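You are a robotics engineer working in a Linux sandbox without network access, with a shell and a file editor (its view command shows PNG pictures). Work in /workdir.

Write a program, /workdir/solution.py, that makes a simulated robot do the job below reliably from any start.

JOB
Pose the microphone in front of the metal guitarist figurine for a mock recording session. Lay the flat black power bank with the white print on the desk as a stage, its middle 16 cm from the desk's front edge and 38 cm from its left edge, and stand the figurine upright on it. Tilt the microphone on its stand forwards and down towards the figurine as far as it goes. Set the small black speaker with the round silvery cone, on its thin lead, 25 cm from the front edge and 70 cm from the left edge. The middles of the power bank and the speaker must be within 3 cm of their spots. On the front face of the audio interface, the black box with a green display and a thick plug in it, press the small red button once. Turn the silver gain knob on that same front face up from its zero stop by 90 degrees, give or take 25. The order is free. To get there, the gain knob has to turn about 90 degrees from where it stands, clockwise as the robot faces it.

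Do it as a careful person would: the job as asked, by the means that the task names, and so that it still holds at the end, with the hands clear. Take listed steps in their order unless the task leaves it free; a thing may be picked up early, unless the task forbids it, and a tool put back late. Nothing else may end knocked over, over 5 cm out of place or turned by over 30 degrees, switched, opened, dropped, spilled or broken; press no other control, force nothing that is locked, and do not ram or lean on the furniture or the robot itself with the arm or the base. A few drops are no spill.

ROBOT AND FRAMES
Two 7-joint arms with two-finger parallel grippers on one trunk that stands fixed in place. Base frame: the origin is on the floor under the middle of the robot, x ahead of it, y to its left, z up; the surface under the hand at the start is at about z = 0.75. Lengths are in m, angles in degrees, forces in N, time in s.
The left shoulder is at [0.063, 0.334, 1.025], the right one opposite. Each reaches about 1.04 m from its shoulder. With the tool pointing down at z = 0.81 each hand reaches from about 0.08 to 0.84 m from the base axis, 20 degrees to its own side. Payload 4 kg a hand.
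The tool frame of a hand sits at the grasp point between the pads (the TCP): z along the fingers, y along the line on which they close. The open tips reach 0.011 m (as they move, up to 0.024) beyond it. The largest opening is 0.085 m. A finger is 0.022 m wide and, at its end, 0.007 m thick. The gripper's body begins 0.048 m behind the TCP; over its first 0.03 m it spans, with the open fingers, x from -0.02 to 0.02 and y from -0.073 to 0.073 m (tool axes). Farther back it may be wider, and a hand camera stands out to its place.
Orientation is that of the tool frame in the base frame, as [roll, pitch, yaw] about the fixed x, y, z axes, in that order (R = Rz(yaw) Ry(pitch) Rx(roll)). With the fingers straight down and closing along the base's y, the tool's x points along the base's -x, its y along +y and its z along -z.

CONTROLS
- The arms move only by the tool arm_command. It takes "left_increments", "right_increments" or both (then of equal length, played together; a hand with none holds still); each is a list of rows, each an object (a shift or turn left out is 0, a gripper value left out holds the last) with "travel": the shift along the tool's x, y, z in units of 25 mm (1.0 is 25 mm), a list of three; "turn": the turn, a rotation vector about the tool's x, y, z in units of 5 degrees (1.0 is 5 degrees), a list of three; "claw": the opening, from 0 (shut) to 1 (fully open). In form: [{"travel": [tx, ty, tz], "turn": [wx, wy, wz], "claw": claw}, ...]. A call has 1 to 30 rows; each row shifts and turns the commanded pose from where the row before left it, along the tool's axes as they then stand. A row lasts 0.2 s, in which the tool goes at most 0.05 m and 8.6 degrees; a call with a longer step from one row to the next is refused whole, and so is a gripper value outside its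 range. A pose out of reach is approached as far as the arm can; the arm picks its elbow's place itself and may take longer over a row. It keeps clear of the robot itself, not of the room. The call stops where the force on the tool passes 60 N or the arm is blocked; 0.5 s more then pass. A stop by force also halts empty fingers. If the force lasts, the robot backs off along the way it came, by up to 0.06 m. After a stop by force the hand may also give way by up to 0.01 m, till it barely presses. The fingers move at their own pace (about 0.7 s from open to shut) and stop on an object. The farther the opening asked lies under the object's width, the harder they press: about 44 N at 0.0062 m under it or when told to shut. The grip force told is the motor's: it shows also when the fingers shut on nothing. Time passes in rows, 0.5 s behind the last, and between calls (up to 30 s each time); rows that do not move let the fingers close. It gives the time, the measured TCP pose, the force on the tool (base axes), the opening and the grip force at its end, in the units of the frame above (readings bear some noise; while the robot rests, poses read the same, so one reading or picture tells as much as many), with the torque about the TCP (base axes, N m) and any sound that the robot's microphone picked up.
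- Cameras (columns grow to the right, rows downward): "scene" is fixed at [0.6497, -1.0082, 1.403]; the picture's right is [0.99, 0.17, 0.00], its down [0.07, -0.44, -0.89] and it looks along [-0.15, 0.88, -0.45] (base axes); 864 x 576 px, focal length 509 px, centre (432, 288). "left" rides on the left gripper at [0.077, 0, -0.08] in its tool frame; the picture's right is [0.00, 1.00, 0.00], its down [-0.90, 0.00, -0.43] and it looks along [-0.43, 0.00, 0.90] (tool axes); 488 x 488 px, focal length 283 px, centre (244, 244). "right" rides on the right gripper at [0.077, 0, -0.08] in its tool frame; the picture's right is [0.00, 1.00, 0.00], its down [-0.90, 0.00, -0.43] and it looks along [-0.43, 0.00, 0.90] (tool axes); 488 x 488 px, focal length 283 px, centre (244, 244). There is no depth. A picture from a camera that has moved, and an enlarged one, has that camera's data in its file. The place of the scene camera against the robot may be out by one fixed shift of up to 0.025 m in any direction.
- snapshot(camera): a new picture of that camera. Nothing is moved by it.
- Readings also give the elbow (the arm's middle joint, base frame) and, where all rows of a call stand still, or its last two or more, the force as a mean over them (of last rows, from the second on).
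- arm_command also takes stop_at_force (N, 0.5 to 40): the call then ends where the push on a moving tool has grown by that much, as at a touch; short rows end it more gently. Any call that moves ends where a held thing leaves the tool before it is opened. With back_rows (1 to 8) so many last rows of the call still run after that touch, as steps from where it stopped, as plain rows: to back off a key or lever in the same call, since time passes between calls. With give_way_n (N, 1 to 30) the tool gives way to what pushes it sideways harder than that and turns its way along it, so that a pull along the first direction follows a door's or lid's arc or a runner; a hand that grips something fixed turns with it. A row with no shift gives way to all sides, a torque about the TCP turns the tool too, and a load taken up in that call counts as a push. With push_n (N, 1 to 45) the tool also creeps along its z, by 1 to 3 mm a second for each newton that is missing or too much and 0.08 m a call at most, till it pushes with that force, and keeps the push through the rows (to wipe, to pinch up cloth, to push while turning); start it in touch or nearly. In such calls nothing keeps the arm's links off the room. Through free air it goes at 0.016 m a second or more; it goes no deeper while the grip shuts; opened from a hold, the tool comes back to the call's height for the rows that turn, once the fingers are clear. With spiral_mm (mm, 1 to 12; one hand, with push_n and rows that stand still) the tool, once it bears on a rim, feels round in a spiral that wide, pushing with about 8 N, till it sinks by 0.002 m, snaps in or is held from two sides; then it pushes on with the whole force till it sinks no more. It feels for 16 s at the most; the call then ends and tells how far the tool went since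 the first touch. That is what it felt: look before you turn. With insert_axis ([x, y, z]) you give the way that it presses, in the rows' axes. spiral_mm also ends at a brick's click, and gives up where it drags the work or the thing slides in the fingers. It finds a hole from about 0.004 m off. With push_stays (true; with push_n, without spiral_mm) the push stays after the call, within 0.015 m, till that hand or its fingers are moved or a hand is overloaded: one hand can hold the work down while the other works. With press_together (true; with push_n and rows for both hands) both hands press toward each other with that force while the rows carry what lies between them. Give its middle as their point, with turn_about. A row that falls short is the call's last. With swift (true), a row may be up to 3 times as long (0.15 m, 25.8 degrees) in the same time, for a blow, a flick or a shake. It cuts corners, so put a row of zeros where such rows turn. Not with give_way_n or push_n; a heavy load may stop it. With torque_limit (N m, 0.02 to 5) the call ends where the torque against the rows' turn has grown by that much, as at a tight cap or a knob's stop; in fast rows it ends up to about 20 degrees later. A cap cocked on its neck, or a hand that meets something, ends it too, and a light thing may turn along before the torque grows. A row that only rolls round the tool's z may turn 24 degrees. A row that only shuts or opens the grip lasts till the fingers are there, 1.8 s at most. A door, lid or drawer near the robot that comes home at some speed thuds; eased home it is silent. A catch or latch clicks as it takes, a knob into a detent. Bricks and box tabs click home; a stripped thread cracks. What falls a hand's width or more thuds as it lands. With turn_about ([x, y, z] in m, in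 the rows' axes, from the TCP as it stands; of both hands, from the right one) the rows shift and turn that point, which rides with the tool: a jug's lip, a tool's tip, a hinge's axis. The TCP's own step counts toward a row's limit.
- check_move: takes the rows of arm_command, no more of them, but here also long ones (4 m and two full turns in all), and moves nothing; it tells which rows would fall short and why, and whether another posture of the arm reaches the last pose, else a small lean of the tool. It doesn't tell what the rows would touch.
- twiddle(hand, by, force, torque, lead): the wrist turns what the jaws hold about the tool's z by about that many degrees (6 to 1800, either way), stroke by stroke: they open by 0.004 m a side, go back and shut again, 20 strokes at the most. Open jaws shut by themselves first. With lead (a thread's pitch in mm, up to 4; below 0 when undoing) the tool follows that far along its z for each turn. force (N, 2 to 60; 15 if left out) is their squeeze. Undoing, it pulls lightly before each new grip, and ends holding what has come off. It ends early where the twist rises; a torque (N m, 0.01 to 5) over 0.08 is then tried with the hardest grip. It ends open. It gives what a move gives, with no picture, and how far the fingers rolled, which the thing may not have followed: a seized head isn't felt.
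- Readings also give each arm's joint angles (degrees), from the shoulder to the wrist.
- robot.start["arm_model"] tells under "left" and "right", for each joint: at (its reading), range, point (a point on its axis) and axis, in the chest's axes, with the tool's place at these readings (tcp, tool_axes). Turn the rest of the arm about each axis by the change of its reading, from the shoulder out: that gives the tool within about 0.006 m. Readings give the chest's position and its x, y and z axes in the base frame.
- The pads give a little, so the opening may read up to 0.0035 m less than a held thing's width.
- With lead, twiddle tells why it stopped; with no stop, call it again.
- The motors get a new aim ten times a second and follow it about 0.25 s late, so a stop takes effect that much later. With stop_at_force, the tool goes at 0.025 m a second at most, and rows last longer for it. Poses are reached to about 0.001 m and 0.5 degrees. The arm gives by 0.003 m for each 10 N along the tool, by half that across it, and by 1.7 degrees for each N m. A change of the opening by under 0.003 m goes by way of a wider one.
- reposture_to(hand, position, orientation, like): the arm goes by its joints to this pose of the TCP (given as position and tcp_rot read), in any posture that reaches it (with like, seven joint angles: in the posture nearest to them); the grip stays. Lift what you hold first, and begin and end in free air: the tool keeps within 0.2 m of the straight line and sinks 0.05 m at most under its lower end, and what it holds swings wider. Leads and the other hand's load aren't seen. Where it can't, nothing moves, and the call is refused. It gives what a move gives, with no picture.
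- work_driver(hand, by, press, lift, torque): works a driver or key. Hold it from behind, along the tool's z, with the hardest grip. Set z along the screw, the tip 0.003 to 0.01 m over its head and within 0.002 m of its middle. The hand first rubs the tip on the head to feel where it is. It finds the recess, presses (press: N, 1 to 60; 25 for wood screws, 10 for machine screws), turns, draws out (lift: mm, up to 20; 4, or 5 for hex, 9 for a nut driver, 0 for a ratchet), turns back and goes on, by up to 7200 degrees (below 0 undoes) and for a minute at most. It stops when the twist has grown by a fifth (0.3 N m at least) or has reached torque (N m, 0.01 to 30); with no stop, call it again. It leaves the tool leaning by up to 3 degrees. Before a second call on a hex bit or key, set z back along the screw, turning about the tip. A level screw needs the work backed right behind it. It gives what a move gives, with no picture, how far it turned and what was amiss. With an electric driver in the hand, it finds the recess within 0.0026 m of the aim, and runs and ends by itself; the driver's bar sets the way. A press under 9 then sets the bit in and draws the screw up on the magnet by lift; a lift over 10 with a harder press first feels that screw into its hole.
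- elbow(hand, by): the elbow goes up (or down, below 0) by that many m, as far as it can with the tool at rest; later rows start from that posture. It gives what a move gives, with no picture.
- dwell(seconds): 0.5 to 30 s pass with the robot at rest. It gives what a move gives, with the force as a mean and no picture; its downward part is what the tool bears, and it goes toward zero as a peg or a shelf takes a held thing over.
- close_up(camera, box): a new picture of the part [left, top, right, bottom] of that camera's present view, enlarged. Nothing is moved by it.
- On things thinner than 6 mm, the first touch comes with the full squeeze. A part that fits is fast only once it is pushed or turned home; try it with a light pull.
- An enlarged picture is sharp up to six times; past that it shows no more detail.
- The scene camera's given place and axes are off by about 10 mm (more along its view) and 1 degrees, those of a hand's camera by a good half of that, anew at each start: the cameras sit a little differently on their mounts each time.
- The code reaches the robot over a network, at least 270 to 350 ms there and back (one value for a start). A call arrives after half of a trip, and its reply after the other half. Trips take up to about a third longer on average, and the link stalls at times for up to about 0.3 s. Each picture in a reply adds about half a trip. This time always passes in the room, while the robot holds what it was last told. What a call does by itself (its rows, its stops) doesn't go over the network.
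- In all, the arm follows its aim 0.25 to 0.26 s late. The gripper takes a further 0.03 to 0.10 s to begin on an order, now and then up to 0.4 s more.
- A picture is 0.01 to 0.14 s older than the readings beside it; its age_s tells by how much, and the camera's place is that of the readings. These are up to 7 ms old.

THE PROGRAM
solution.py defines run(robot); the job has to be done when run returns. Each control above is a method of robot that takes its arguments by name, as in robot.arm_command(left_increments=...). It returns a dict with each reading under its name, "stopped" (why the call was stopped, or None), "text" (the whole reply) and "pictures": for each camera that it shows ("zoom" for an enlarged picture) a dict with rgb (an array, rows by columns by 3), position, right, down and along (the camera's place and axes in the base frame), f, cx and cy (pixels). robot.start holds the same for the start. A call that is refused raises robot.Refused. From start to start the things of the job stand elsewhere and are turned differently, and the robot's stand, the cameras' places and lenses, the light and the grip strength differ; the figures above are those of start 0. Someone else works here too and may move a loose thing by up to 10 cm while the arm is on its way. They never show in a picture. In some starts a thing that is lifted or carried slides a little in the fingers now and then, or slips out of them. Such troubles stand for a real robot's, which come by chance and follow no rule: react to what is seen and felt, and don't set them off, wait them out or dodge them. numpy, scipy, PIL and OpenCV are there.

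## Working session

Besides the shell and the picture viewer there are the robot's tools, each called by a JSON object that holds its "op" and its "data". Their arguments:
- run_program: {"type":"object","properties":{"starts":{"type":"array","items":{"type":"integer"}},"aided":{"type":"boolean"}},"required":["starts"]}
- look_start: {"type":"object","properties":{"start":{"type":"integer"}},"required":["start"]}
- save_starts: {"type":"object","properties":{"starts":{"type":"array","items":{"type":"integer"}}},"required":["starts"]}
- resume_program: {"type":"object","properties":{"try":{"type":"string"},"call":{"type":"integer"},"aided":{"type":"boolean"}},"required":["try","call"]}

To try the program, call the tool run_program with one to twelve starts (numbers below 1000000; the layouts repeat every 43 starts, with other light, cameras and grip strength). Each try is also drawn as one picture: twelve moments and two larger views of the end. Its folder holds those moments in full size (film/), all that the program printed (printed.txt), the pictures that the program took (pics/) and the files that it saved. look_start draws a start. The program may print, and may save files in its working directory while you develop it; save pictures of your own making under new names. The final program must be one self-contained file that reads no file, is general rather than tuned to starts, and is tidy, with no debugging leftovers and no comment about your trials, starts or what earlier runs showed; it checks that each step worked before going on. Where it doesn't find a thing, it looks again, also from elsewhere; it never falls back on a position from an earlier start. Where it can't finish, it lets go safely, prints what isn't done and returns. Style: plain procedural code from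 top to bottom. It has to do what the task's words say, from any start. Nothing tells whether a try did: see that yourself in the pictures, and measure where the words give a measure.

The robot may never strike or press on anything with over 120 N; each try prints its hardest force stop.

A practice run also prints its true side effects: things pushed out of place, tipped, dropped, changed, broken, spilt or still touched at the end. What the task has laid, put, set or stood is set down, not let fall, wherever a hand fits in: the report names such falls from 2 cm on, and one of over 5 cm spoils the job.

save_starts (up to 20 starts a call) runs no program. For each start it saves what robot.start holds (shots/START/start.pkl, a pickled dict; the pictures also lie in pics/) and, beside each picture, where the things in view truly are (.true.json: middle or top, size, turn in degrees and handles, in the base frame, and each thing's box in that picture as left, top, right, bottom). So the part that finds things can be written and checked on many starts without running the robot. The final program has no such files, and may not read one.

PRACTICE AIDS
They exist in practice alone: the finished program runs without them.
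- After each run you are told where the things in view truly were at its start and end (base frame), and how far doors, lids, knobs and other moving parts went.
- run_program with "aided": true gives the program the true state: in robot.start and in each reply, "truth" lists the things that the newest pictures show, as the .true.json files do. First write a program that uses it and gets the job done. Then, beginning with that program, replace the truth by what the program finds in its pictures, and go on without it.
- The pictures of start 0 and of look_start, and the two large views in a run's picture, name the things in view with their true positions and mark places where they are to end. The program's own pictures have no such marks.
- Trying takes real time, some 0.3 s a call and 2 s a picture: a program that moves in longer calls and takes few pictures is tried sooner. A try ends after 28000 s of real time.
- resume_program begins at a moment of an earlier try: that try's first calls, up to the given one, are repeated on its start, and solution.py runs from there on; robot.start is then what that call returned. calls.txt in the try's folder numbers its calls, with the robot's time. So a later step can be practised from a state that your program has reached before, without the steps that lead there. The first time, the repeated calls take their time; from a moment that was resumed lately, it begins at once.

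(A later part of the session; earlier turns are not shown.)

{"op": "run_program", "data": {"starts": [1,2,5,6,7,13,14,15,16,17,18,19], "aided": true}}

```text
start 1: the program ran to its end; ended at 396 s after 219 calls; force stops 0; side effects: none; picture: runs/022_start1/film.png
truly, at the start (base frame, m): power bank middle [0.411, -0.012, 0.76], turned -90.0 degrees; desk front strip top [0.405, -0.3, 0.75], turned -90.0 degrees; guitarist figurine middle [0.452, -0.163, 0.839], turned -147.0 degrees; microphone middle [0.806, 0.195, 1.135], turned to -20.0 degrees (shut -25.0, open 25.0); gain knob middle [0.891, -0.103, 0.774], turned to 0.0 degrees (shut 0.0, open 270.0); small speaker middle [0.622, -0.339, 0.758], turned 106.0 degrees
truly, at the end (base frame, m): power bank middle [0.42, 0.183, 0.76], turned 180.0 degrees; desk front strip top [0.405, -0.3, 0.75], turned -90.0 degrees; guitarist figurine middle [0.425, 0.192, 0.859], turned 66.0 degrees; microphone middle [0.758, 0.18, 1.103], turned to 25.0 degrees (shut -25.0, open 25.0); phantom power button middle [0.899, -0.124, 0.774], slid to -0.0 (shut 0.0, open 0.003); gain knob middle [0.891, -0.103, 0.774], turned to 90.3 degrees (shut 0.0, open 270.0); small speaker middle [0.511, -0.137, 0.758], turned 106.0 degrees; white wiring sheet middle [0.67, 0.288, 0.814], its own corners [[0.563, 0.358, 0.82], [0.64, 0.168, 0.78], [0.778, 0.22, 0.798], [0.699, 0.409, 0.846]], 100% lying open; white test notes sheet middle [0.646, 0.246, 0.802], its own corners [[0.54, 0.318, 0.806], [0.615, 0.124, 0.778], [0.753, 0.176, 0.785], [0.677, 0.366, 0.836]], 100% lying open; microphone lead middle [0.814, 0.242, 0.968]; stubby screwdriver middle [0.6, -0.51, 0.766], turned 20.0 degrees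; head thumb screw middle [0.822, 0.178, 1.03], turned to 0.0 degrees (shut 0.0, open 180.0); space key middle [0.729, -0.403, 0.775], slid to -0.0 (shut 0.0, open 0.004); left alt key middle [0.72, -0.332, 0.775], slid to -0.0 (shut 0.0, open 0.004); system key middle [0.717, -0.309, 0.775], slid to -0.0 (shut 0.0, open 0.004); red tin lid middle [0.654, 0.267, 0.77], turned -72.0 degrees
truly, parts that move: microphone turns from -25 (shut) to 25 (open) degrees: -20 at the start, -20 to 25 on the way, 25 at the end; gain knob turns from 0 (shut) to 270 (open) degrees: 0 at the start, 0 to 90.3 on the way, 90.3 at the end; head thumb screw turns from 0 (shut) to 180 (open) degrees: 0 at the start, 0 to 0 on the way, 0 at the end; microphone pole slides from 0 (shut) to 60 (open) mm: -0 at the start, -0 to -0 on the way, -0 at the end; mute button slides from 0 (shut) to 3 (open) mm: -0 at the start, -0 to -0 on the way, -0 at the end; space key slides from 0 (shut) to 4 (open) mm: -0 at the start, -0 to -0 on the way, -0 at the end; left alt key slides from 0 (shut) to 4 (open) mm: -0 at the start, -0 to -0 on the way, -0 at the end; system key slides from 0 (shut) to 4 (open) mm: -0 at the start, -0 to -0 on the way, -0 at the end
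The job is done.

start 2: the program ran to its end; ended at 416 s after 219 calls; force stops 0; side effects: none; picture: runs/022_start2/film.png
truly, at the start (base frame, m): power bank middle [0.382, 0.151, 0.76], turned -90.0 degrees; desk front strip top [0.405, -0.35, 0.75], turned -90.0 degrees; guitarist figurine middle [0.418, -0.131, 0.839], turned -22.0 degrees; microphone middle [0.806, 0.145, 1.135], turned to -20.0 degrees (shut -25.0, open 25.0); gain knob middle [0.891, -0.153, 0.774], turned to 0.0 degrees (shut 0.0, open 270.0); small speaker middle [0.638, -0.435, 0.758], turned 33.0 degrees
truly, at the end (base frame, m): power bank middle [0.421, 0.136, 0.76], turned -180.0 degrees; desk front strip top [0.405, -0.35, 0.75], turned -90.0 degrees; guitarist figurine middle [0.422, 0.144, 0.859], turned 66.0 degrees; microphone middle [0.758, 0.13, 1.103], turned to 25.0 degrees (shut -25.0, open 25.0); phantom power button middle [0.897, -0.171, 0.774], slid to -0.0 (shut 0.0, open 0.003); gain knob middle [0.89, -0.15, 0.774], turned to 91.4 degrees (shut 0.0, open 270.0); small speaker middle [0.512, -0.187, 0.758], turned 33.0 degrees; white wiring sheet middle [0.67, 0.238, 0.814], its own corners [[0.563, 0.308, 0.82], [0.64, 0.118, 0.78], [0.778, 0.17, 0.798], [0.699, 0.359, 0.846]], 100% lying open; white test notes sheet middle [0.646, 0.196, 0.802], its own corners [[0.54, 0.268, 0.806], [0.614, 0.074, 0.778], [0.753, 0.126, 0.785], [0.677, 0.316, 0.836]], 100% lying open; left alt key middle [0.72, -0.382, 0.775], slid to -0.0 (shut 0.0, open 0.004); system key middle [0.717, -0.359, 0.775], slid to -0.0 (shut 0.0, open 0.004); left control key middle [0.715, -0.335, 0.775], slid to -0.0 (shut 0.0, open 0.004); space key middle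 [0.729, -0.453, 0.775], slid to -0.0 (shut 0.0, open 0.004); z key middle [0.738, -0.373, 0.775], slid to -0.0 (shut 0.0, open 0.004); x key middle [0.741, -0.392, 0.775], slid to -0.0 (shut 0.0, open 0.004); left shift key middle [0.735, -0.342, 0.776], slid to -0.0 (shut 0.0, open 0.004)
truly, parts that move: microphone turns from -25 (shut) to 25 (open) degrees: -20 at the start, -20 to 25 on the way, 25 at the end; gain knob turns from 0 (shut) to 270 (open) degrees: 0 at the start, 0 to 91.5 on the way, 91.4 at the end; head thumb screw turns from 0 (shut) to 180 (open) degrees: 0 at the start, 0 to 0 on the way, 0 at the end; microphone pole slides from 0 (shut) to 60 (open) mm: -0 at the start, -0 to -0 on the way, -0 at the end; mute button slides from 0 (shut) to 3 (open) mm: -0 at the start, -0 to -0 on the way, -0 at the end; left alt key slides from 0 (shut) to 4 (open) mm: -0 at the start, -0 to -0 on the way, -0 at the end; system key slides from 0 (shut) to 4 (open) mm: -0 at the start, -0 to -0 on the way, -0 at the end; left control key slides from 0 (shut) to 4 (open) mm: -0 at the start, -0 to -0 on the way, -0 at the end
The job is done.

start 5: the program ran to its end; ended at 478 s after 244 calls; force stops 0; side effects: none; picture: runs/022_start5/film.png
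truly, at the start (base frame, m): power bank middle [0.398, -0.034, 0.76], turned -90.0 degrees; desk front strip top [0.405, -0.3, 0.75], turned -90.0 degrees; guitarist figurine middle [0.404, -0.139, 0.839], turned 4.0 degrees; microphone middle [0.806, 0.195, 1.135], turned to -20.0 degrees (shut -25.0, open 25.0); gain knob middle [0.891, -0.103, 0.774], turned to 0.0 degrees (shut 0.0, open 270.0); small speaker middle [0.657, -0.205, 0.758], turned -99.0 degrees
truly, at the end (base frame, m): power bank middle [0.421, 0.183, 0.76], turned -180.0 degrees; desk front strip top [0.405, -0.3, 0.75], turned -90.0 degrees; guitarist figurine middle [0.427, 0.19, 0.859], turned 65.0 degrees; microphone middle [0.758, 0.18, 1.103], turned to 25.0 degrees (shut -25.0, open 25.0); phantom power button middle [0.898, -0.123, 0.774], slid to -0.0 (shut 0.0, open 0.003); gain knob middle [0.891, -0.102, 0.774], turned to 91.5 degrees (shut 0.0, open 270.0); small speaker middle [0.512, -0.136, 0.758], turned -99.0 degrees; white wiring sheet middle [0.67, 0.288, 0.814], its own corners [[0.563, 0.358, 0.82], [0.64, 0.168, 0.78], [0.778, 0.22, 0.798], [0.699, 0.409, 0.846]], 100% lying open; white test notes sheet middle [0.646, 0.246, 0.802], its own corners [[0.54, 0.318, 0.806], [0.615, 0.124, 0.778], [0.753, 0.176, 0.785], [0.677, 0.366, 0.836]], 100% lying open; microphone lead middle [0.814, 0.242, 0.968]; stubby screwdriver middle [0.6, -0.51, 0.766], turned 20.0 degrees; head thumb screw middle [0.822, 0.178, 1.03], turned to 0.0 degrees (shut 0.0, open 180.0); space key middle [0.729, -0.403, 0.775], slid to -0.0 (shut 0.0, open 0.004); left alt key middle [0.72, -0.332, 0.775], slid to -0.0 (shut 0.0, open 0.004); system key middle [0.717, -0.309, 0.775], slid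 to -0.0 (shut 0.0, open 0.004); v key middle [0.745, -0.379, 0.775], slid to -0.0 (shut 0.0, open 0.004)
truly, parts that move: microphone turns from -25 (shut) to 25 (open) degrees: -20 at the start, -20 to 25 on the way, 25 at the end; gain knob turns from 0 (shut) to 270 (open) degrees: 0 at the start, 0 to 91.5 on the way, 91.5 at the end; head thumb screw turns from 0 (shut) to 180 (open) degrees: 0 at the start, 0 to 0 on the way, 0 at the end; microphone pole slides from 0 (shut) to 60 (open) mm: -0 at the start, -0 to -0 on the way, -0 at the end; mute button slides from 0 (shut) to 3 (open) mm: -0 at the start, -0 to -0 on the way, -0 at the end; system key slides from 0 (shut) to 4 (open) mm: -0 at the start, -0 to -0 on the way, -0 at the end; left control key slides from 0 (shut) to 4 (open) mm: -0 at the start, -0 to -0 on the way, -0 at the end; left shift key slides from 0 (shut) to 4 (open) mm: -0 at the start, -0 to -0 on the way, -0 at the end
The job is done.

start 6: the program ran to its end; ended at 768 s after 342 calls; force stops 0; side effects: figurine tipped; figurine was dropped, not set down; picture: runs/022_start6/film.png
truly, at the start (base frame, m): power bank middle [0.403, -0.016, 0.76], turned -90.0 degrees; desk front strip top [0.405, -0.3, 0.75], turned -90.0 degrees; guitarist figurine middle [0.43, -0.147, 0.839], turned -124.0 degrees; microphone middle [0.806, 0.195, 1.135], turned to -20.0 degrees (shut -25.0, open 25.0); phantom power button middle [0.899, -0.124, 0.774], slid to -0.0 (shut 0.0, open 0.003); gain knob middle [0.891, -0.103, 0.774], turned to 0.0 degrees (shut 0.0, open 270.0); small speaker middle [0.68, -0.197, 0.758], turned 145.0 degrees
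truly, at the end (base frame, m): power bank middle [0.421, 0.184, 0.76], turned -180.0 degrees; desk front strip top [0.405, -0.3, 0.75], turned -90.0 degrees; guitarist figurine middle [0.309, -0.168, 0.763], turned -91.0 degrees; microphone middle [0.758, 0.18, 1.103], turned to 25.0 degrees (shut -25.0, open 25.0); phantom power button middle [0.898, -0.124, 0.774], slid to -0.0 (shut 0.0, open 0.003); gain knob middle [0.89, -0.102, 0.774], turned to 88.7 degrees (shut 0.0, open 270.0); small speaker middle [0.511, -0.136, 0.758], turned 145.0 degrees; head thumb screw middle [0.822, 0.178, 1.03], turned to 0.0 degrees (shut 0.0, open 180.0); microphone lead middle [0.814, 0.242, 0.968]; white wiring sheet middle [0.67, 0.288, 0.814], its own corners [[0.563, 0.358, 0.82], [0.64, 0.168, 0.78], [0.778, 0.22, 0.798], [0.699, 0.409, 0.846]], 100% lying open; white test notes sheet middle [0.646, 0.246, 0.802], its own corners [[0.54, 0.318, 0.806], [0.615, 0.124, 0.778], [0.753, 0.176, 0.785], [0.677, 0.366, 0.836]], 100% lying open; microphone pole middle [0.819, 0.2, 0.952], slid to -0.0 (shut 0.0, open 0.06); mute box lead middle [0.693, 0.167, 0.816]; stubby screwdriver middle [0.6, -0.51, 0.766], turned 20.0 degrees; orange paper sheet middle [0.738, 0.301, 0.819], its own corners [[0.629, 0.367, 0.834], [0.711, 0.18, 0.785], [0.848, 0.235, 0.803], [0.765, 0.422, 0.85]], 100% lying open; red tin lid middle [0.654, 0.267, 0.77], turned -72.0 degrees
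truly, parts that move: microphone turns from -25 (shut) to 25 (open) degrees: -20 at the start, -20 to 25 on the way, 25 at the end; phantom power button slides from 0 (shut) to 3 (open) mm: -0 at the start, -0 to 2.7 on the way, -0 at the end; gain knob turns from 0 (shut) to 270 (open) degrees: 0 at the start, 0 to 88.7 on the way, 88.7 at the end; head thumb screw turns from 0 (shut) to 180 (open) degrees: 0 at the start, 0 to 0 on the way, 0 at the end; microphone pole slides from 0 (shut) to 60 (open) mm: -0 at the start, -0 to -0 on the way, -0 at the end; mute button slides from 0 (shut) to 3 (open) mm: -0 at the start, -0 to -0 on the way, -0 at the end; system key slides from 0 (shut) to 4 (open) mm: -0 at the start, -0 to -0 on the way, -0 at the end; left control key slides from 0 (shut) to 4 (open) mm: -0 at the start, -0 to -0 on the way, -0 at the end
Trouble in arrange things: stopped in row 6 (left hand): the held thing left the tool; the commanded pose is now the measured one
Trouble in arrange things: stopped in row 10 (left hand): the held thing left the tool; the commanded pose is now the measured one
Trouble in arrange things: not seen in place: figurine
Trouble in arrange things: not seen in place: figurine
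Trouble in arrange things: not seen in place: figurine
Trouble in arrange things: not seen in place: figurine
Trouble in arrange things: the right hand fell short
Trouble in arrange things: not seen in place: figurine
Not done: arrange things: not seen in place: figurine

start 7: the program ran to its end; ended at 460 s after 236 calls; force stops 0; side effects: none; picture: runs/022_start7/film.png
truly, at the start (base frame, m): power bank middle [0.413, 0.176, 0.76], turned -90.0 degrees; desk front strip top [0.355, -0.25, 0.75], turned -90.0 degrees; guitarist figurine middle [0.366, -0.09, 0.839], turned -112.0 degrees; microphone middle [0.756, 0.245, 1.135], turned to -20.0 degrees (shut -25.0, open 25.0); gain knob middle [0.841, -0.053, 0.774], turned to 0.0 degrees (shut 0.0, open 270.0); small speaker middle [0.573, -0.274, 0.758], turned -73.0 degrees
truly, at the end (base frame, m): power bank middle [0.37, 0.233, 0.76], turned 180.0 degrees; desk front strip top [0.355, -0.25, 0.75], turned -90.0 degrees; guitarist figurine middle [0.374, 0.24, 0.859], turned 65.0 degrees; microphone middle [0.708, 0.23, 1.103], turned to 25.0 degrees (shut -25.0, open 25.0); phantom power button middle [0.848, -0.073, 0.774], slid to -0.0 (shut 0.0, open 0.003); gain knob middle [0.84, -0.052, 0.774], turned to 89.5 degrees (shut 0.0, open 270.0); small speaker middle [0.46, -0.086, 0.758], turned -73.0 degrees; head thumb screw middle [0.772, 0.228, 1.03], turned to 0.0 degrees (shut 0.0, open 180.0); microphone lead middle [0.764, 0.292, 0.968]; white wiring sheet middle [0.62, 0.338, 0.814], its own corners [[0.513, 0.408, 0.82], [0.59, 0.218, 0.78], [0.728, 0.27, 0.798], [0.649, 0.459, 0.846]], 100% lying open; white test notes sheet middle [0.596, 0.296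, 0.802], its own corners [[0.49, 0.368, 0.806], [0.565, 0.174, 0.778], [0.703, 0.226, 0.785], [0.627, 0.416, 0.836]], 100% lying open; microphone pole middle [0.769, 0.25, 0.952], slid to -0.0 (shut 0.0, open 0.06); mute box lead middle [0.643, 0.217, 0.816]; stubby screwdriver middle [0.55, -0.46, 0.766], turned 20.0 degrees; space key middle [0.679, -0.353, 0.775], slid to -0.0 (shut 0.0, open 0.004); right alt key middle [0.688, -0.424, 0.775], slid to -0.0 (shut 0.0, open 0.004)
truly, parts that move: microphone turns from -25 (shut) to 25 (open) degrees: -20 at the start, -20 to 25 on the way, 25 at the end; gain knob turns from 0 (shut) to 270 (open) degrees: 0 at the start, 0 to 89.5 on the way, 89.5 at the end; head thumb screw turns from 0 (shut) to 180 (open) degrees: 0 at the start, 0 to 0 on the way, 0 at the end; microphone pole slides from 0 (shut) to 60 (open) mm: -0 at the start, -0 to -0 on the way, -0 at the end; mute button slides from 0 (shut) to 3 (open) mm: -0 at the start, -0 to -0 on the way, -0 at the end; space key slides from 0 (shut) to 4 (open) mm: -0 at the start, -0 to -0 on the way, -0 at the end; right alt key slides from 0 (shut) to 4 (open) mm: -0 at the start, -0 to -0 on the way, -0 at the end; function key slides from 0 (shut) to 4 (open) mm: -0 at the start, -0 to -0 on the way, -0 at the end
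Trouble in arrange things: stopped in row 1 (left hand): the held thing left the tool; the commanded pose is now the measured one
The job is done.

start 13: the program ran to its end; ended at 487 s after 266 calls; force stops 0; side effects: none; picture: runs/022_start13/film.png
truly, at the start (base frame, m): power bank middle [0.4, 0.149, 0.76], turned -90.0 degrees; desk front strip top [0.405, -0.25, 0.75], turned -90.0 degrees; guitarist figurine middle [0.396, 0.041, 0.839], turned -48.0 degrees; microphone middle [0.806, 0.245, 1.135], turned to -20.0 degrees (shut -25.0, open 25.0); gain knob middle [0.891, -0.053, 0.774], turned to 0.0 degrees (shut 0.0, open 270.0); small speaker middle [0.57, -0.339, 0.758], turned 7.0 degrees
truly, at the end (base frame, m): power bank middle [0.42, 0.235, 0.76], turned -180.0 degrees; desk front strip top [0.405, -0.25, 0.75], turned -90.0 degrees; guitarist figurine middle [0.425, 0.242, 0.859], turned 66.0 degrees; microphone middle [0.758, 0.23, 1.103], turned to 25.0 degrees (shut -25.0, open 25.0); phantom power button middle [0.9, -0.076, 0.774], slid to -0.0 (shut 0.0, open 0.003); gain knob middle [0.891, -0.056, 0.774], turned to 91.7 degrees (shut 0.0, open 270.0); small speaker middle [0.511, -0.085, 0.758], turned 7.0 degrees; white test notes sheet middle [0.646, 0.296, 0.802], its own corners [[0.54, 0.368, 0.806], [0.615, 0.174, 0.778], [0.753, 0.226, 0.785], [0.677, 0.416, 0.836]], 100% lying open; white wiring sheet middle [0.67, 0.338, 0.814], its own corners [[0.563, 0.408, 0.82], [0.64, 0.218, 0.78], [0.778, 0.27, 0.798], [0.699, 0.459, 0.846]], 100% lying open; stubby screwdriver middle [0.6, -0.46, 0.766], turned 20.0 degrees; head thumb screw middle [0.822, 0.228, 1.03], turned to 0.0 degrees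 (shut 0.0, open 180.0); microphone lead middle [0.814, 0.292, 0.968]; mute box lead middle [0.693, 0.217, 0.816]; microphone pole middle [0.819, 0.25, 0.952], slid to -0.0 (shut 0.0, open 0.06); space key middle [0.729, -0.353, 0.775], slid to -0.0 (shut 0.0, open 0.004); red tin lid middle [0.654, 0.317, 0.77], turned -72.0 degrees
truly, parts that move: microphone turns from -25 (shut) to 25 (open) degrees: -20 at the start, -20 to 25 on the way, 25 at the end; gain knob turns from 0 (shut) to 270 (open) degrees: 0 at the start, 0 to 91.7 on the way, 91.7 at the end; head thumb screw turns from 0 (shut) to 180 (open) degrees: 0 at the start, 0 to 0 on the way, 0 at the end; microphone pole slides from 0 (shut) to 60 (open) mm: -0 at the start, -0 to -0 on the way, -0 at the end; mute button slides from 0 (shut) to 3 (open) mm: -0 at the start, -0 to -0 on the way, -0 at the end; space key slides from 0 (shut) to 4 (open) mm: -0 at the start, -0 to -0 on the way, -0 at the end; right alt key slides from 0 (shut) to 4 (open) mm: -0 at the start, -0 to -0 on the way, -0 at the end; function key slides from 0 (shut) to 4 (open) mm: -0 at the start, -0 to -0 on the way, -0 at the end
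Trouble in press button: the button's light has not changed
The job is done.

start 14: the program ran to its end; ended at 389 s after 215 calls; force stops 0; side effects: none; picture: runs/022_start14/film.png
truly, at the start (base frame, m): power bank middle [0.368, 0.189, 0.76], turned -90.0 degrees; desk front strip top [0.405, -0.25, 0.75], turned -90.0 degrees; guitarist figurine middle [0.398, 0.019, 0.839], turned 53.0 degrees; microphone middle [0.806, 0.245, 1.135], turned to -20.0 degrees (shut -25.0, open 25.0); gain knob middle [0.891, -0.053, 0.774], turned to 0.0 degrees (shut 0.0, open 270.0); small speaker middle [0.607, -0.263, 0.758], turned -24.0 degrees
truly, at the end (base frame, m): power bank middle [0.421, 0.233, 0.76], turned -180.0 degrees; desk front strip top [0.405, -0.25, 0.75], turned -90.0 degrees; guitarist figurine middle [0.424, 0.242, 0.859], turned 67.0 degrees; microphone middle [0.758, 0.23, 1.103], turned to 25.0 degrees (shut -25.0, open 25.0); phantom power button middle [0.899, -0.074, 0.774], slid to -0.0 (shut 0.0, open 0.003); gain knob middle [0.891, -0.053, 0.774], turned to 89.2 degrees (shut 0.0, open 270.0); small speaker middle [0.51, -0.087, 0.758], turned -22.0 degrees; white test notes sheet middle [0.646, 0.296, 0.802], its own corners [[0.54, 0.368, 0.806], [0.615, 0.174, 0.778], [0.753, 0.226, 0.785], [0.677, 0.416, 0.836]], 100% lying open; white wiring sheet middle [0.67, 0.338, 0.814], its own corners [[0.563, 0.408, 0.82], [0.64, 0.218, 0.78], [0.778, 0.27, 0.798], [0.699, 0.459, 0.846]], 100% lying open; head thumb screw middle [0.822, 0.228, 1.03], turned to 0.0 degrees (shut 0.0, open 180.0); stubby screwdriver middle [0.6, -0.46, 0.766], turned 20.0 degrees; microphone lead middle [0.814, 0.292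, 0.968]; microphone pole middle [0.819, 0.25, 0.952], slid to -0.0 (shut 0.0, open 0.06); mute box lead middle [0.693, 0.217, 0.816]; space key middle [0.729, -0.353, 0.775], slid to -0.0 (shut 0.0, open 0.004); red tin lid middle [0.654, 0.317, 0.77], turned -72.0 degrees
truly, parts that move: microphone turns from -25 (shut) to 25 (open) degrees: -20 at the start, -20 to 25 on the way, 25 at the end; gain knob turns from 0 (shut) to 270 (open) degrees: 0 at the start, 0 to 89.2 on the way, 89.2 at the end; head thumb screw turns from 0 (shut) to 180 (open) degrees: 0 at the start, 0 to 0 on the way, 0 at the end; microphone pole slides from 0 (shut) to 60 (open) mm: -0 at the start, -0 to -0 on the way, -0 at the end; mute button slides from 0 (shut) to 3 (open) mm: -0 at the start, -0 to -0 on the way, -0 at the end; space key slides from 0 (shut) to 4 (open) mm: -0 at the start, -0 to -0 on the way, -0 at the end; right alt key slides from 0 (shut) to 4 (open) mm: -0 at the start, -0 to -0 on the way, -0 at the end; function key slides from 0 (shut) to 4 (open) mm: -0 at the start, -0 to -0 on the way, -0 at the end
The job is done.

start 15: the program ran to its end; ended at 395 s after 216 calls; force stops 0; side effects: none; picture: runs/022_start15/film.png
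truly, at the start (base frame, m): power bank middle [0.4, 0.04, 0.76], turned -90.0 degrees; desk front strip top [0.405, -0.3, 0.75], turned -90.0 degrees; guitarist figurine middle [0.369, -0.142, 0.839], turned 59.0 degrees; microphone middle [0.806, 0.195, 1.135], turned to -20.0 degrees (shut -25.0, open 25.0); phantom power button middle [0.899, -0.124, 0.774], slid to -0.0 (shut 0.0, open 0.003); gain knob middle [0.891, -0.103, 0.774], turned to 0.0 degrees (shut 0.0, open 270.0); small speaker middle [0.515, -0.178, 0.758], turned 44.0 degrees
truly, at the end (base frame, m): power bank middle [0.42, 0.183, 0.76], turned 179.0 degrees; desk front strip top [0.405, -0.3, 0.75], turned -90.0 degrees; guitarist figurine middle [0.424, 0.191, 0.859], turned 66.0 degrees; microphone middle [0.758, 0.18, 1.103], turned to 25.0 degrees (shut -25.0, open 25.0); phantom power button middle [0.899, -0.124, 0.774], slid to -0.0 (shut 0.0, open 0.003); gain knob middle [0.891, -0.103, 0.774], turned to 88.0 degrees (shut 0.0, open 270.0); small speaker middle [0.509, -0.136, 0.758], turned 44.0 degrees; white wiring sheet middle [0.67, 0.288, 0.814], its own corners [[0.563, 0.358, 0.82], [0.64, 0.168, 0.78], [0.778, 0.22, 0.798], [0.699, 0.409, 0.846]], 100% lying open; white test notes sheet middle [0.646, 0.246, 0.802], its own corners [[0.54, 0.318, 0.806], [0.615, 0.124, 0.778], [0.753, 0.176, 0.785], [0.677, 0.366, 0.836]], 100% lying open; microphone lead middle [0.814, 0.242, 0.968]; stubby screwdriver middle [0.6, -0.51, 0.766], turned 20.0 degrees; head thumb screw middle [0.822, 0.178, 1.03], turned to 0.0 degrees (shut 0.0, open 180.0); space key middle [0.729, -0.403, 0.775], slid to -0.0 (shut 0.0, open 0.004); left alt key middle [0.72, -0.332, 0.775], slid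 to -0.0 (shut 0.0, open 0.004); red tin lid middle [0.654, 0.267, 0.77], turned -72.0 degrees; system key middle [0.717, -0.309, 0.775], slid to -0.0 (shut 0.0, open 0.004)
truly, parts that move: microphone turns from -25 (shut) to 25 (open) degrees: -20 at the start, -20 to 25 on the way, 25 at the end; phantom power button slides from 0 (shut) to 3 (open) mm: -0 at the start, -0 to 2 on the way, -0 at the end; gain knob turns from 0 (shut) to 270 (open) degrees: 0 at the start, 0 to 88 on the way, 88 at the end; head thumb screw turns from 0 (shut) to 180 (open) degrees: 0 at the start, 0 to 0 on the way, 0 at the end; microphone pole slides from 0 (shut) to 60 (open) mm: -0 at the start, -0 to -0 on the way, -0 at the end; mute button slides from 0 (shut) to 3 (open) mm: -0 at the start, -0 to -0 on the way, -0 at the end; left alt key slides from 0 (shut) to 4 (open) mm: -0 at the start, -0 to -0 on the way, -0 at the end; system key slides from 0 (shut) to 4 (open) mm: -0 at the start, -0 to -0 on the way, -0 at the end
The job is done.

start 16: the program ran to its end; ended at 407 s after 213 calls; force stops 0; side effects: none; picture: runs/022_start16/film.png
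truly, at the start (base frame, m): power bank middle [0.42, 0.186, 0.76], turned -90.0 degrees; desk front strip top [0.405, -0.25, 0.75], turned -90.0 degrees; guitarist figurine middle [0.389, -0.082, 0.839], turned -135.0 degrees; microphone middle [0.806, 0.245, 1.135], turned to -20.0 degrees (shut -25.0, open 25.0); gain knob middle [0.891, -0.053, 0.774], turned to 0.0 degrees (shut 0.0, open 270.0); small speaker middle [0.613, -0.111, 0.758], turned -174.0 degrees
truly, at the end (base frame, m): power bank middle [0.42, 0.231, 0.76], turned -180.0 degrees; desk front strip top [0.405, -0.25, 0.75], turned -90.0 degrees; guitarist figurine middle [0.426, 0.239, 0.859], turned 65.0 degrees; microphone middle [0.758, 0.23, 1.103], turned to 25.0 degrees (shut -25.0, open 25.0); phantom power button middle [0.899, -0.074, 0.774], slid to -0.0 (shut 0.0, open 0.003); gain knob middle [0.891, -0.053, 0.774], turned to 89.8 degrees (shut 0.0, open 270.0); small speaker middle [0.511, -0.086, 0.758], turned -173.0 degrees; white test notes sheet middle [0.646, 0.296, 0.802], its own corners [[0.54, 0.368, 0.806], [0.615, 0.174, 0.778], [0.753, 0.226, 0.785], [0.677, 0.416, 0.836]], 100% lying open; white wiring sheet middle [0.67, 0.338, 0.814], its own corners [[0.563, 0.408, 0.82], [0.64, 0.218, 0.78], [0.778, 0.27, 0.798], [0.699, 0.459, 0.846]], 100% lying open; stubby screwdriver middle [0.6, -0.46, 0.766], turned 20.0 degrees; head thumb screw middle [0.822, 0.228, 1.03], turned to 0.0 degrees (shut 0.0, open 180.0); microphone lead middle [0.814, 0.292, 0.968]; space key middle [0.729, -0.353, 0.775], slid to -0.0 (shut 0.0, open 0.004); microphone pole middle [0.819, 0.25, 0.952], slid to -0.0 (shut 0.0, open 0.06); mute box lead middle [0.693, 0.217, 0.816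]; right alt key middle [0.738, -0.424, 0.775], slid to -0.0 (shut 0.0, open 0.004)
truly, parts that move: microphone turns from -25 (shut) to 25 (open) degrees: -20 at the start, -20 to 25 on the way, 25 at the end; gain knob turns from 0 (shut) to 270 (open) degrees: 0 at the start, 0 to 89.8 on the way, 89.8 at the end; head thumb screw turns from 0 (shut) to 180 (open) degrees: 0 at the start, 0 to 0 on the way, 0 at the end; microphone pole slides from 0 (shut) to 60 (open) mm: -0 at the start, -0 to -0 on the way, -0 at the end; mute button slides from 0 (shut) to 3 (open) mm: -0 at the start, -0 to -0 on the way, -0 at the end; left alt key slides from 0 (shut) to 4 (open) mm: -0 at the start, -0 to -0 on the way, -0 at the end; space key slides from 0 (shut) to 4 (open) mm: -0 at the start, -0 to -0 on the way, -0 at the end; right alt key slides from 0 (shut) to 4 (open) mm: -0 at the start, -0 to -0 on the way, -0 at the end
The job is done.

start 17: the program ran to its end; ended at 579 s after 310 calls; force stops 0; side effects: none; picture: runs/022_start17/film.png
truly, at the start (base frame, m): power bank middle [0.367, 0.0, 0.76], turned -90.0 degrees; desk front strip top [0.405, -0.35, 0.75], turned -90.0 degrees; guitarist figurine middle [0.396, -0.174, 0.839], turned 116.0 degrees; microphone middle [0.806, 0.145, 1.135], turned to -20.0 degrees (shut -25.0, open 25.0); gain knob middle [0.891, -0.153, 0.774], turned to 0.0 degrees (shut 0.0, open 270.0); small speaker middle [0.585, -0.272, 0.758], turned -109.0 degrees
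truly, at the end (base frame, m): power bank middle [0.423, 0.133, 0.76], turned 180.0 degrees; desk front strip top [0.405, -0.35, 0.75], turned -90.0 degrees; guitarist figurine middle [0.427, 0.14, 0.859], turned 64.0 degrees; microphone middle [0.758, 0.13, 1.103], turned to 25.0 degrees (shut -25.0, open 25.0); phantom power button middle [0.898, -0.174, 0.774], slid to -0.0 (shut 0.0, open 0.003); gain knob middle [0.89, -0.153, 0.774], turned to 89.1 degrees (shut 0.0, open 270.0); small speaker middle [0.512, -0.186, 0.758], turned -108.0 degrees; white wiring sheet middle [0.67, 0.238, 0.814], its own corners [[0.563, 0.308, 0.82], [0.64, 0.118, 0.78], [0.778, 0.17, 0.798], [0.699, 0.359, 0.846]], 100% lying open; white test notes sheet middle [0.646, 0.196, 0.802], its own corners [[0.54, 0.268, 0.806], [0.614, 0.074, 0.778], [0.753, 0.126, 0.785], [0.677, 0.316, 0.836]], 100% lying open; left alt key middle [0.72, -0.382, 0.775], slid to -0.0 (shut 0.0, open 0.004); system key middle [0.717, -0.359, 0.775], slid to -0.0 (shut 0.0, open 0.004); left control key middle [0.715, -0.335, 0.775], slid to -0.0 (shut 0.0, open 0.004); microphone lead middle [0.814, 0.192, 0.968]; space key middle [0.729, -0.453, 0.775], slid to -0.0 (shut 0.0, open 0.004); z key middle [0.738, -0.373, 0.775], slid to -0.0 (shut 0.0, open 0.004); x key middle [0.741, -0.392, 0.775], slid to -0.0 (shut 0.0, open 0.004)
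truly, parts that move: microphone turns from -25 (shut) to 25 (open) degrees: -20 at the start, -20 to 25 on the way, 25 at the end; gain knob turns from 0 (shut) to 270 (open) degrees: 0 at the start, 0 to 89.1 on the way, 89.1 at the end; head thumb screw turns from 0 (shut) to 180 (open) degrees: 0 at the start, 0 to 0 on the way, 0 at the end; microphone pole slides from 0 (shut) to 60 (open) mm: -0 at the start, -0 to -0 on the way, -0 at the end; mute button slides from 0 (shut) to 3 (open) mm: -0 at the start, -0 to -0 on the way, -0 at the end; left alt key slides from 0 (shut) to 4 (open) mm: -0 at the start, -0 to -0 on the way, -0 at the end; system key slides from 0 (shut) to 4 (open) mm: -0 at the start, -0 to -0 on the way, -0 at the end; left control key slides from 0 (shut) to 4 (open) mm: -0 at the start, -0 to -0 on the way, -0 at the end
Trouble in arrange things: stopped in row 8 (left hand): the held thing left the tool; the commanded pose is now the measured one
Trouble in arrange things: stopped in row 8 (left hand): the held thing left the tool; the commanded pose is now the measured one
Trouble in arrange things: the power bank is not where it was
Trouble in arrange things: stopped in row 7 (left hand): the held thing left the tool; the commanded pose is now the measured one
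The job is done.

start 18: the program ran to its end; ended at 454 s after 246 calls; force stops 0; side effects: none; picture: runs/022_start18/film.png
truly, at the start (base frame, m): power bank middle [0.42, 0.07, 0.76], turned -90.0 degrees; desk front strip top [0.455, -0.35, 0.75], turned -90.0 degrees; guitarist figurine middle [0.447, -0.178, 0.839], turned -76.0 degrees; microphone middle [0.856, 0.145, 1.135], turned to -20.0 degrees (shut -25.0, open 25.0); phantom power button middle [0.949, -0.174, 0.774], slid to -0.0 (shut 0.0, open 0.003); gain knob middle [0.941, -0.153, 0.774], turned to 0.0 degrees (shut 0.0, open 270.0); small speaker middle [0.735, -0.18, 0.758], turned 30.0 degrees
truly, at the end (base frame, m): power bank middle [0.47, 0.135, 0.76], turned -180.0 degrees; desk front strip top [0.455, -0.35, 0.75], turned -90.0 degrees; guitarist figurine middle [0.475, 0.153, 0.859], turned 69.0 degrees; microphone middle [0.808, 0.13, 1.103], turned to 25.0 degrees (shut -25.0, open 25.0); phantom power button middle [0.949, -0.175, 0.774], slid to -0.0 (shut 0.0, open 0.003); gain knob middle [0.941, -0.154, 0.774], turned to 82.7 degrees (shut 0.0, open 270.0); small speaker middle [0.559, -0.186, 0.758], turned 30.0 degrees; white wiring sheet middle [0.72, 0.238, 0.814], its own corners [[0.613, 0.308, 0.82], [0.69, 0.118, 0.78], [0.828, 0.17, 0.798], [0.749, 0.359, 0.846]], 100% lying open; stubby screwdriver middle [0.65, -0.56, 0.766], turned 20.0 degrees; white test notes sheet middle [0.696, 0.196, 0.802], its own corners [[0.59, 0.268, 0.806], [0.664, 0.074, 0.778], [0.803, 0.126, 0.785], [0.727, 0.316, 0.836]], 100% lying open; left alt key middle [0.77, -0.382, 0.775], slid to -0.0 (shut 0.0, open 0.004); system key middle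 [0.767, -0.359, 0.775], slid to -0.0 (shut 0.0, open 0.004); left control key middle [0.765, -0.335, 0.775], slid to -0.0 (shut 0.0, open 0.004); space key middle [0.779, -0.453, 0.775], slid to -0.0 (shut 0.0, open 0.004); z key middle [0.788, -0.373, 0.775], slid to -0.0 (shut 0.0, open 0.004); x key middle [0.791, -0.392, 0.775], slid to -0.0 (shut 0.0, open 0.004)
truly, parts that move: microphone turns from -25 (shut) to 25 (open) degrees: -20 at the start, -20 to 25 on the way, 25 at the end; phantom power button slides from 0 (shut) to 3 (open) mm: -0 at the start, -0 to 2.1 on the way, -0 at the end; gain knob turns from 0 (shut) to 270 (open) degrees: 0 at the start, 0 to 82.9 on the way, 82.7 at the end; mute button slides from 0 (shut) to 3 (open) mm: -0 at the start, -0 to -0 on the way, -0 at the end; head thumb screw turns from 0 (shut) to 180 (open) degrees: 0 at the start, 0 to 0 on the way, 0 at the end; left alt key slides from 0 (shut) to 4 (open) mm: -0 at the start, -0 to -0 on the way, -0 at the end; system key slides from 0 (shut) to 4 (open) mm: -0 at the start, -0 to -0 on the way, -0 at the end; left control key slides from 0 (shut) to 4 (open) mm: -0 at the start, -0 to -0 on the way, -0 at the end
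The job is done.

start 19: the program ran to its end; ended at 402 s after 217 calls; force stops 0; side effects: none; picture: runs/022_start19/film.png
truly, at the start (base frame, m): power bank middle [0.345, 0.127, 0.76], turned -90.0 degrees; desk front strip top [0.355, -0.25, 0.75], turned -90.0 degrees; guitarist figurine middle [0.387, -0.037, 0.839], turned 145.0 degrees; microphone middle [0.756, 0.245, 1.135], turned to -20.0 degrees (shut -25.0, open 25.0); gain knob middle [0.841, -0.053, 0.774], turned to 0.0 degrees (shut 0.0, open 270.0); small speaker middle [0.584, -0.129, 0.758], turned -160.0 degrees
truly, at the end (base frame, m): power bank middle [0.371, 0.233, 0.76], turned 180.0 degrees; desk front strip top [0.355, -0.25, 0.75], turned -90.0 degrees; guitarist figurine middle [0.378, 0.24, 0.859], turned 64.0 degrees; microphone middle [0.708, 0.23, 1.103], turned to 25.0 degrees (shut -25.0, open 25.0); phantom power button middle [0.848, -0.073, 0.774], slid to -0.0 (shut 0.0, open 0.003); gain knob middle [0.84, -0.052, 0.774], turned to 90.9 degrees (shut 0.0, open 270.0); small speaker middle [0.46, -0.087, 0.758], turned -159.0 degrees; head thumb screw middle [0.772, 0.228, 1.03], turned to 0.0 degrees (shut 0.0, open 180.0); microphone lead middle [0.764, 0.292, 0.968]; white wiring sheet middle [0.62, 0.338, 0.814], its own corners [[0.513, 0.408, 0.82], [0.59, 0.218, 0.78], [0.728, 0.27, 0.798], [0.649, 0.459, 0.846]], 100% lying open; white test notes sheet middle [0.596, 0.296, 0.802], its own corners [[0.49, 0.368, 0.806], [0.565, 0.174, 0.778], [0.703, 0.226, 0.785], [0.627, 0.416, 0.836]], 100% lying open; microphone pole middle [0.769, 0.25, 0.952], slid to -0.0 (shut 0.0, open 0.06); stubby screwdriver middle [0.55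, -0.46, 0.766], turned 20.0 degrees; mute box lead middle [0.643, 0.217, 0.816]; space key middle [0.679, -0.353, 0.775], slid to -0.0 (shut 0.0, open 0.004); right alt key middle [0.688, -0.424, 0.775], slid to -0.0 (shut 0.0, open 0.004)
truly, parts that move: microphone turns from -25 (shut) to 25 (open) degrees: -20 at the start, -20 to 25 on the way, 25 at the end; gain knob turns from 0 (shut) to 270 (open) degrees: 0 at the start, 0 to 90.9 on the way, 90.9 at the end; head thumb screw turns from 0 (shut) to 180 (open) degrees: 0 at the start, 0 to 0 on the way, 0 at the end; microphone pole slides from 0 (shut) to 60 (open) mm: -0 at the start, -0 to -0 on the way, -0 at the end; mute button slides from 0 (shut) to 3 (open) mm: -0 at the start, -0 to -0 on the way, -0 at the end; phantom power button slides from 0 (shut) to 3 (open) mm: -0 at the start, -0 to 1.7 on the way, -0 at the end; space key slides from 0 (shut) to 4 (open) mm: -0 at the start, -0 to -0 on the way, -0 at the end; right alt key slides from 0 (shut) to 4 (open) mm: -0 at the start, -0 to -0 on the way, -0 at the end
The job is done.
```

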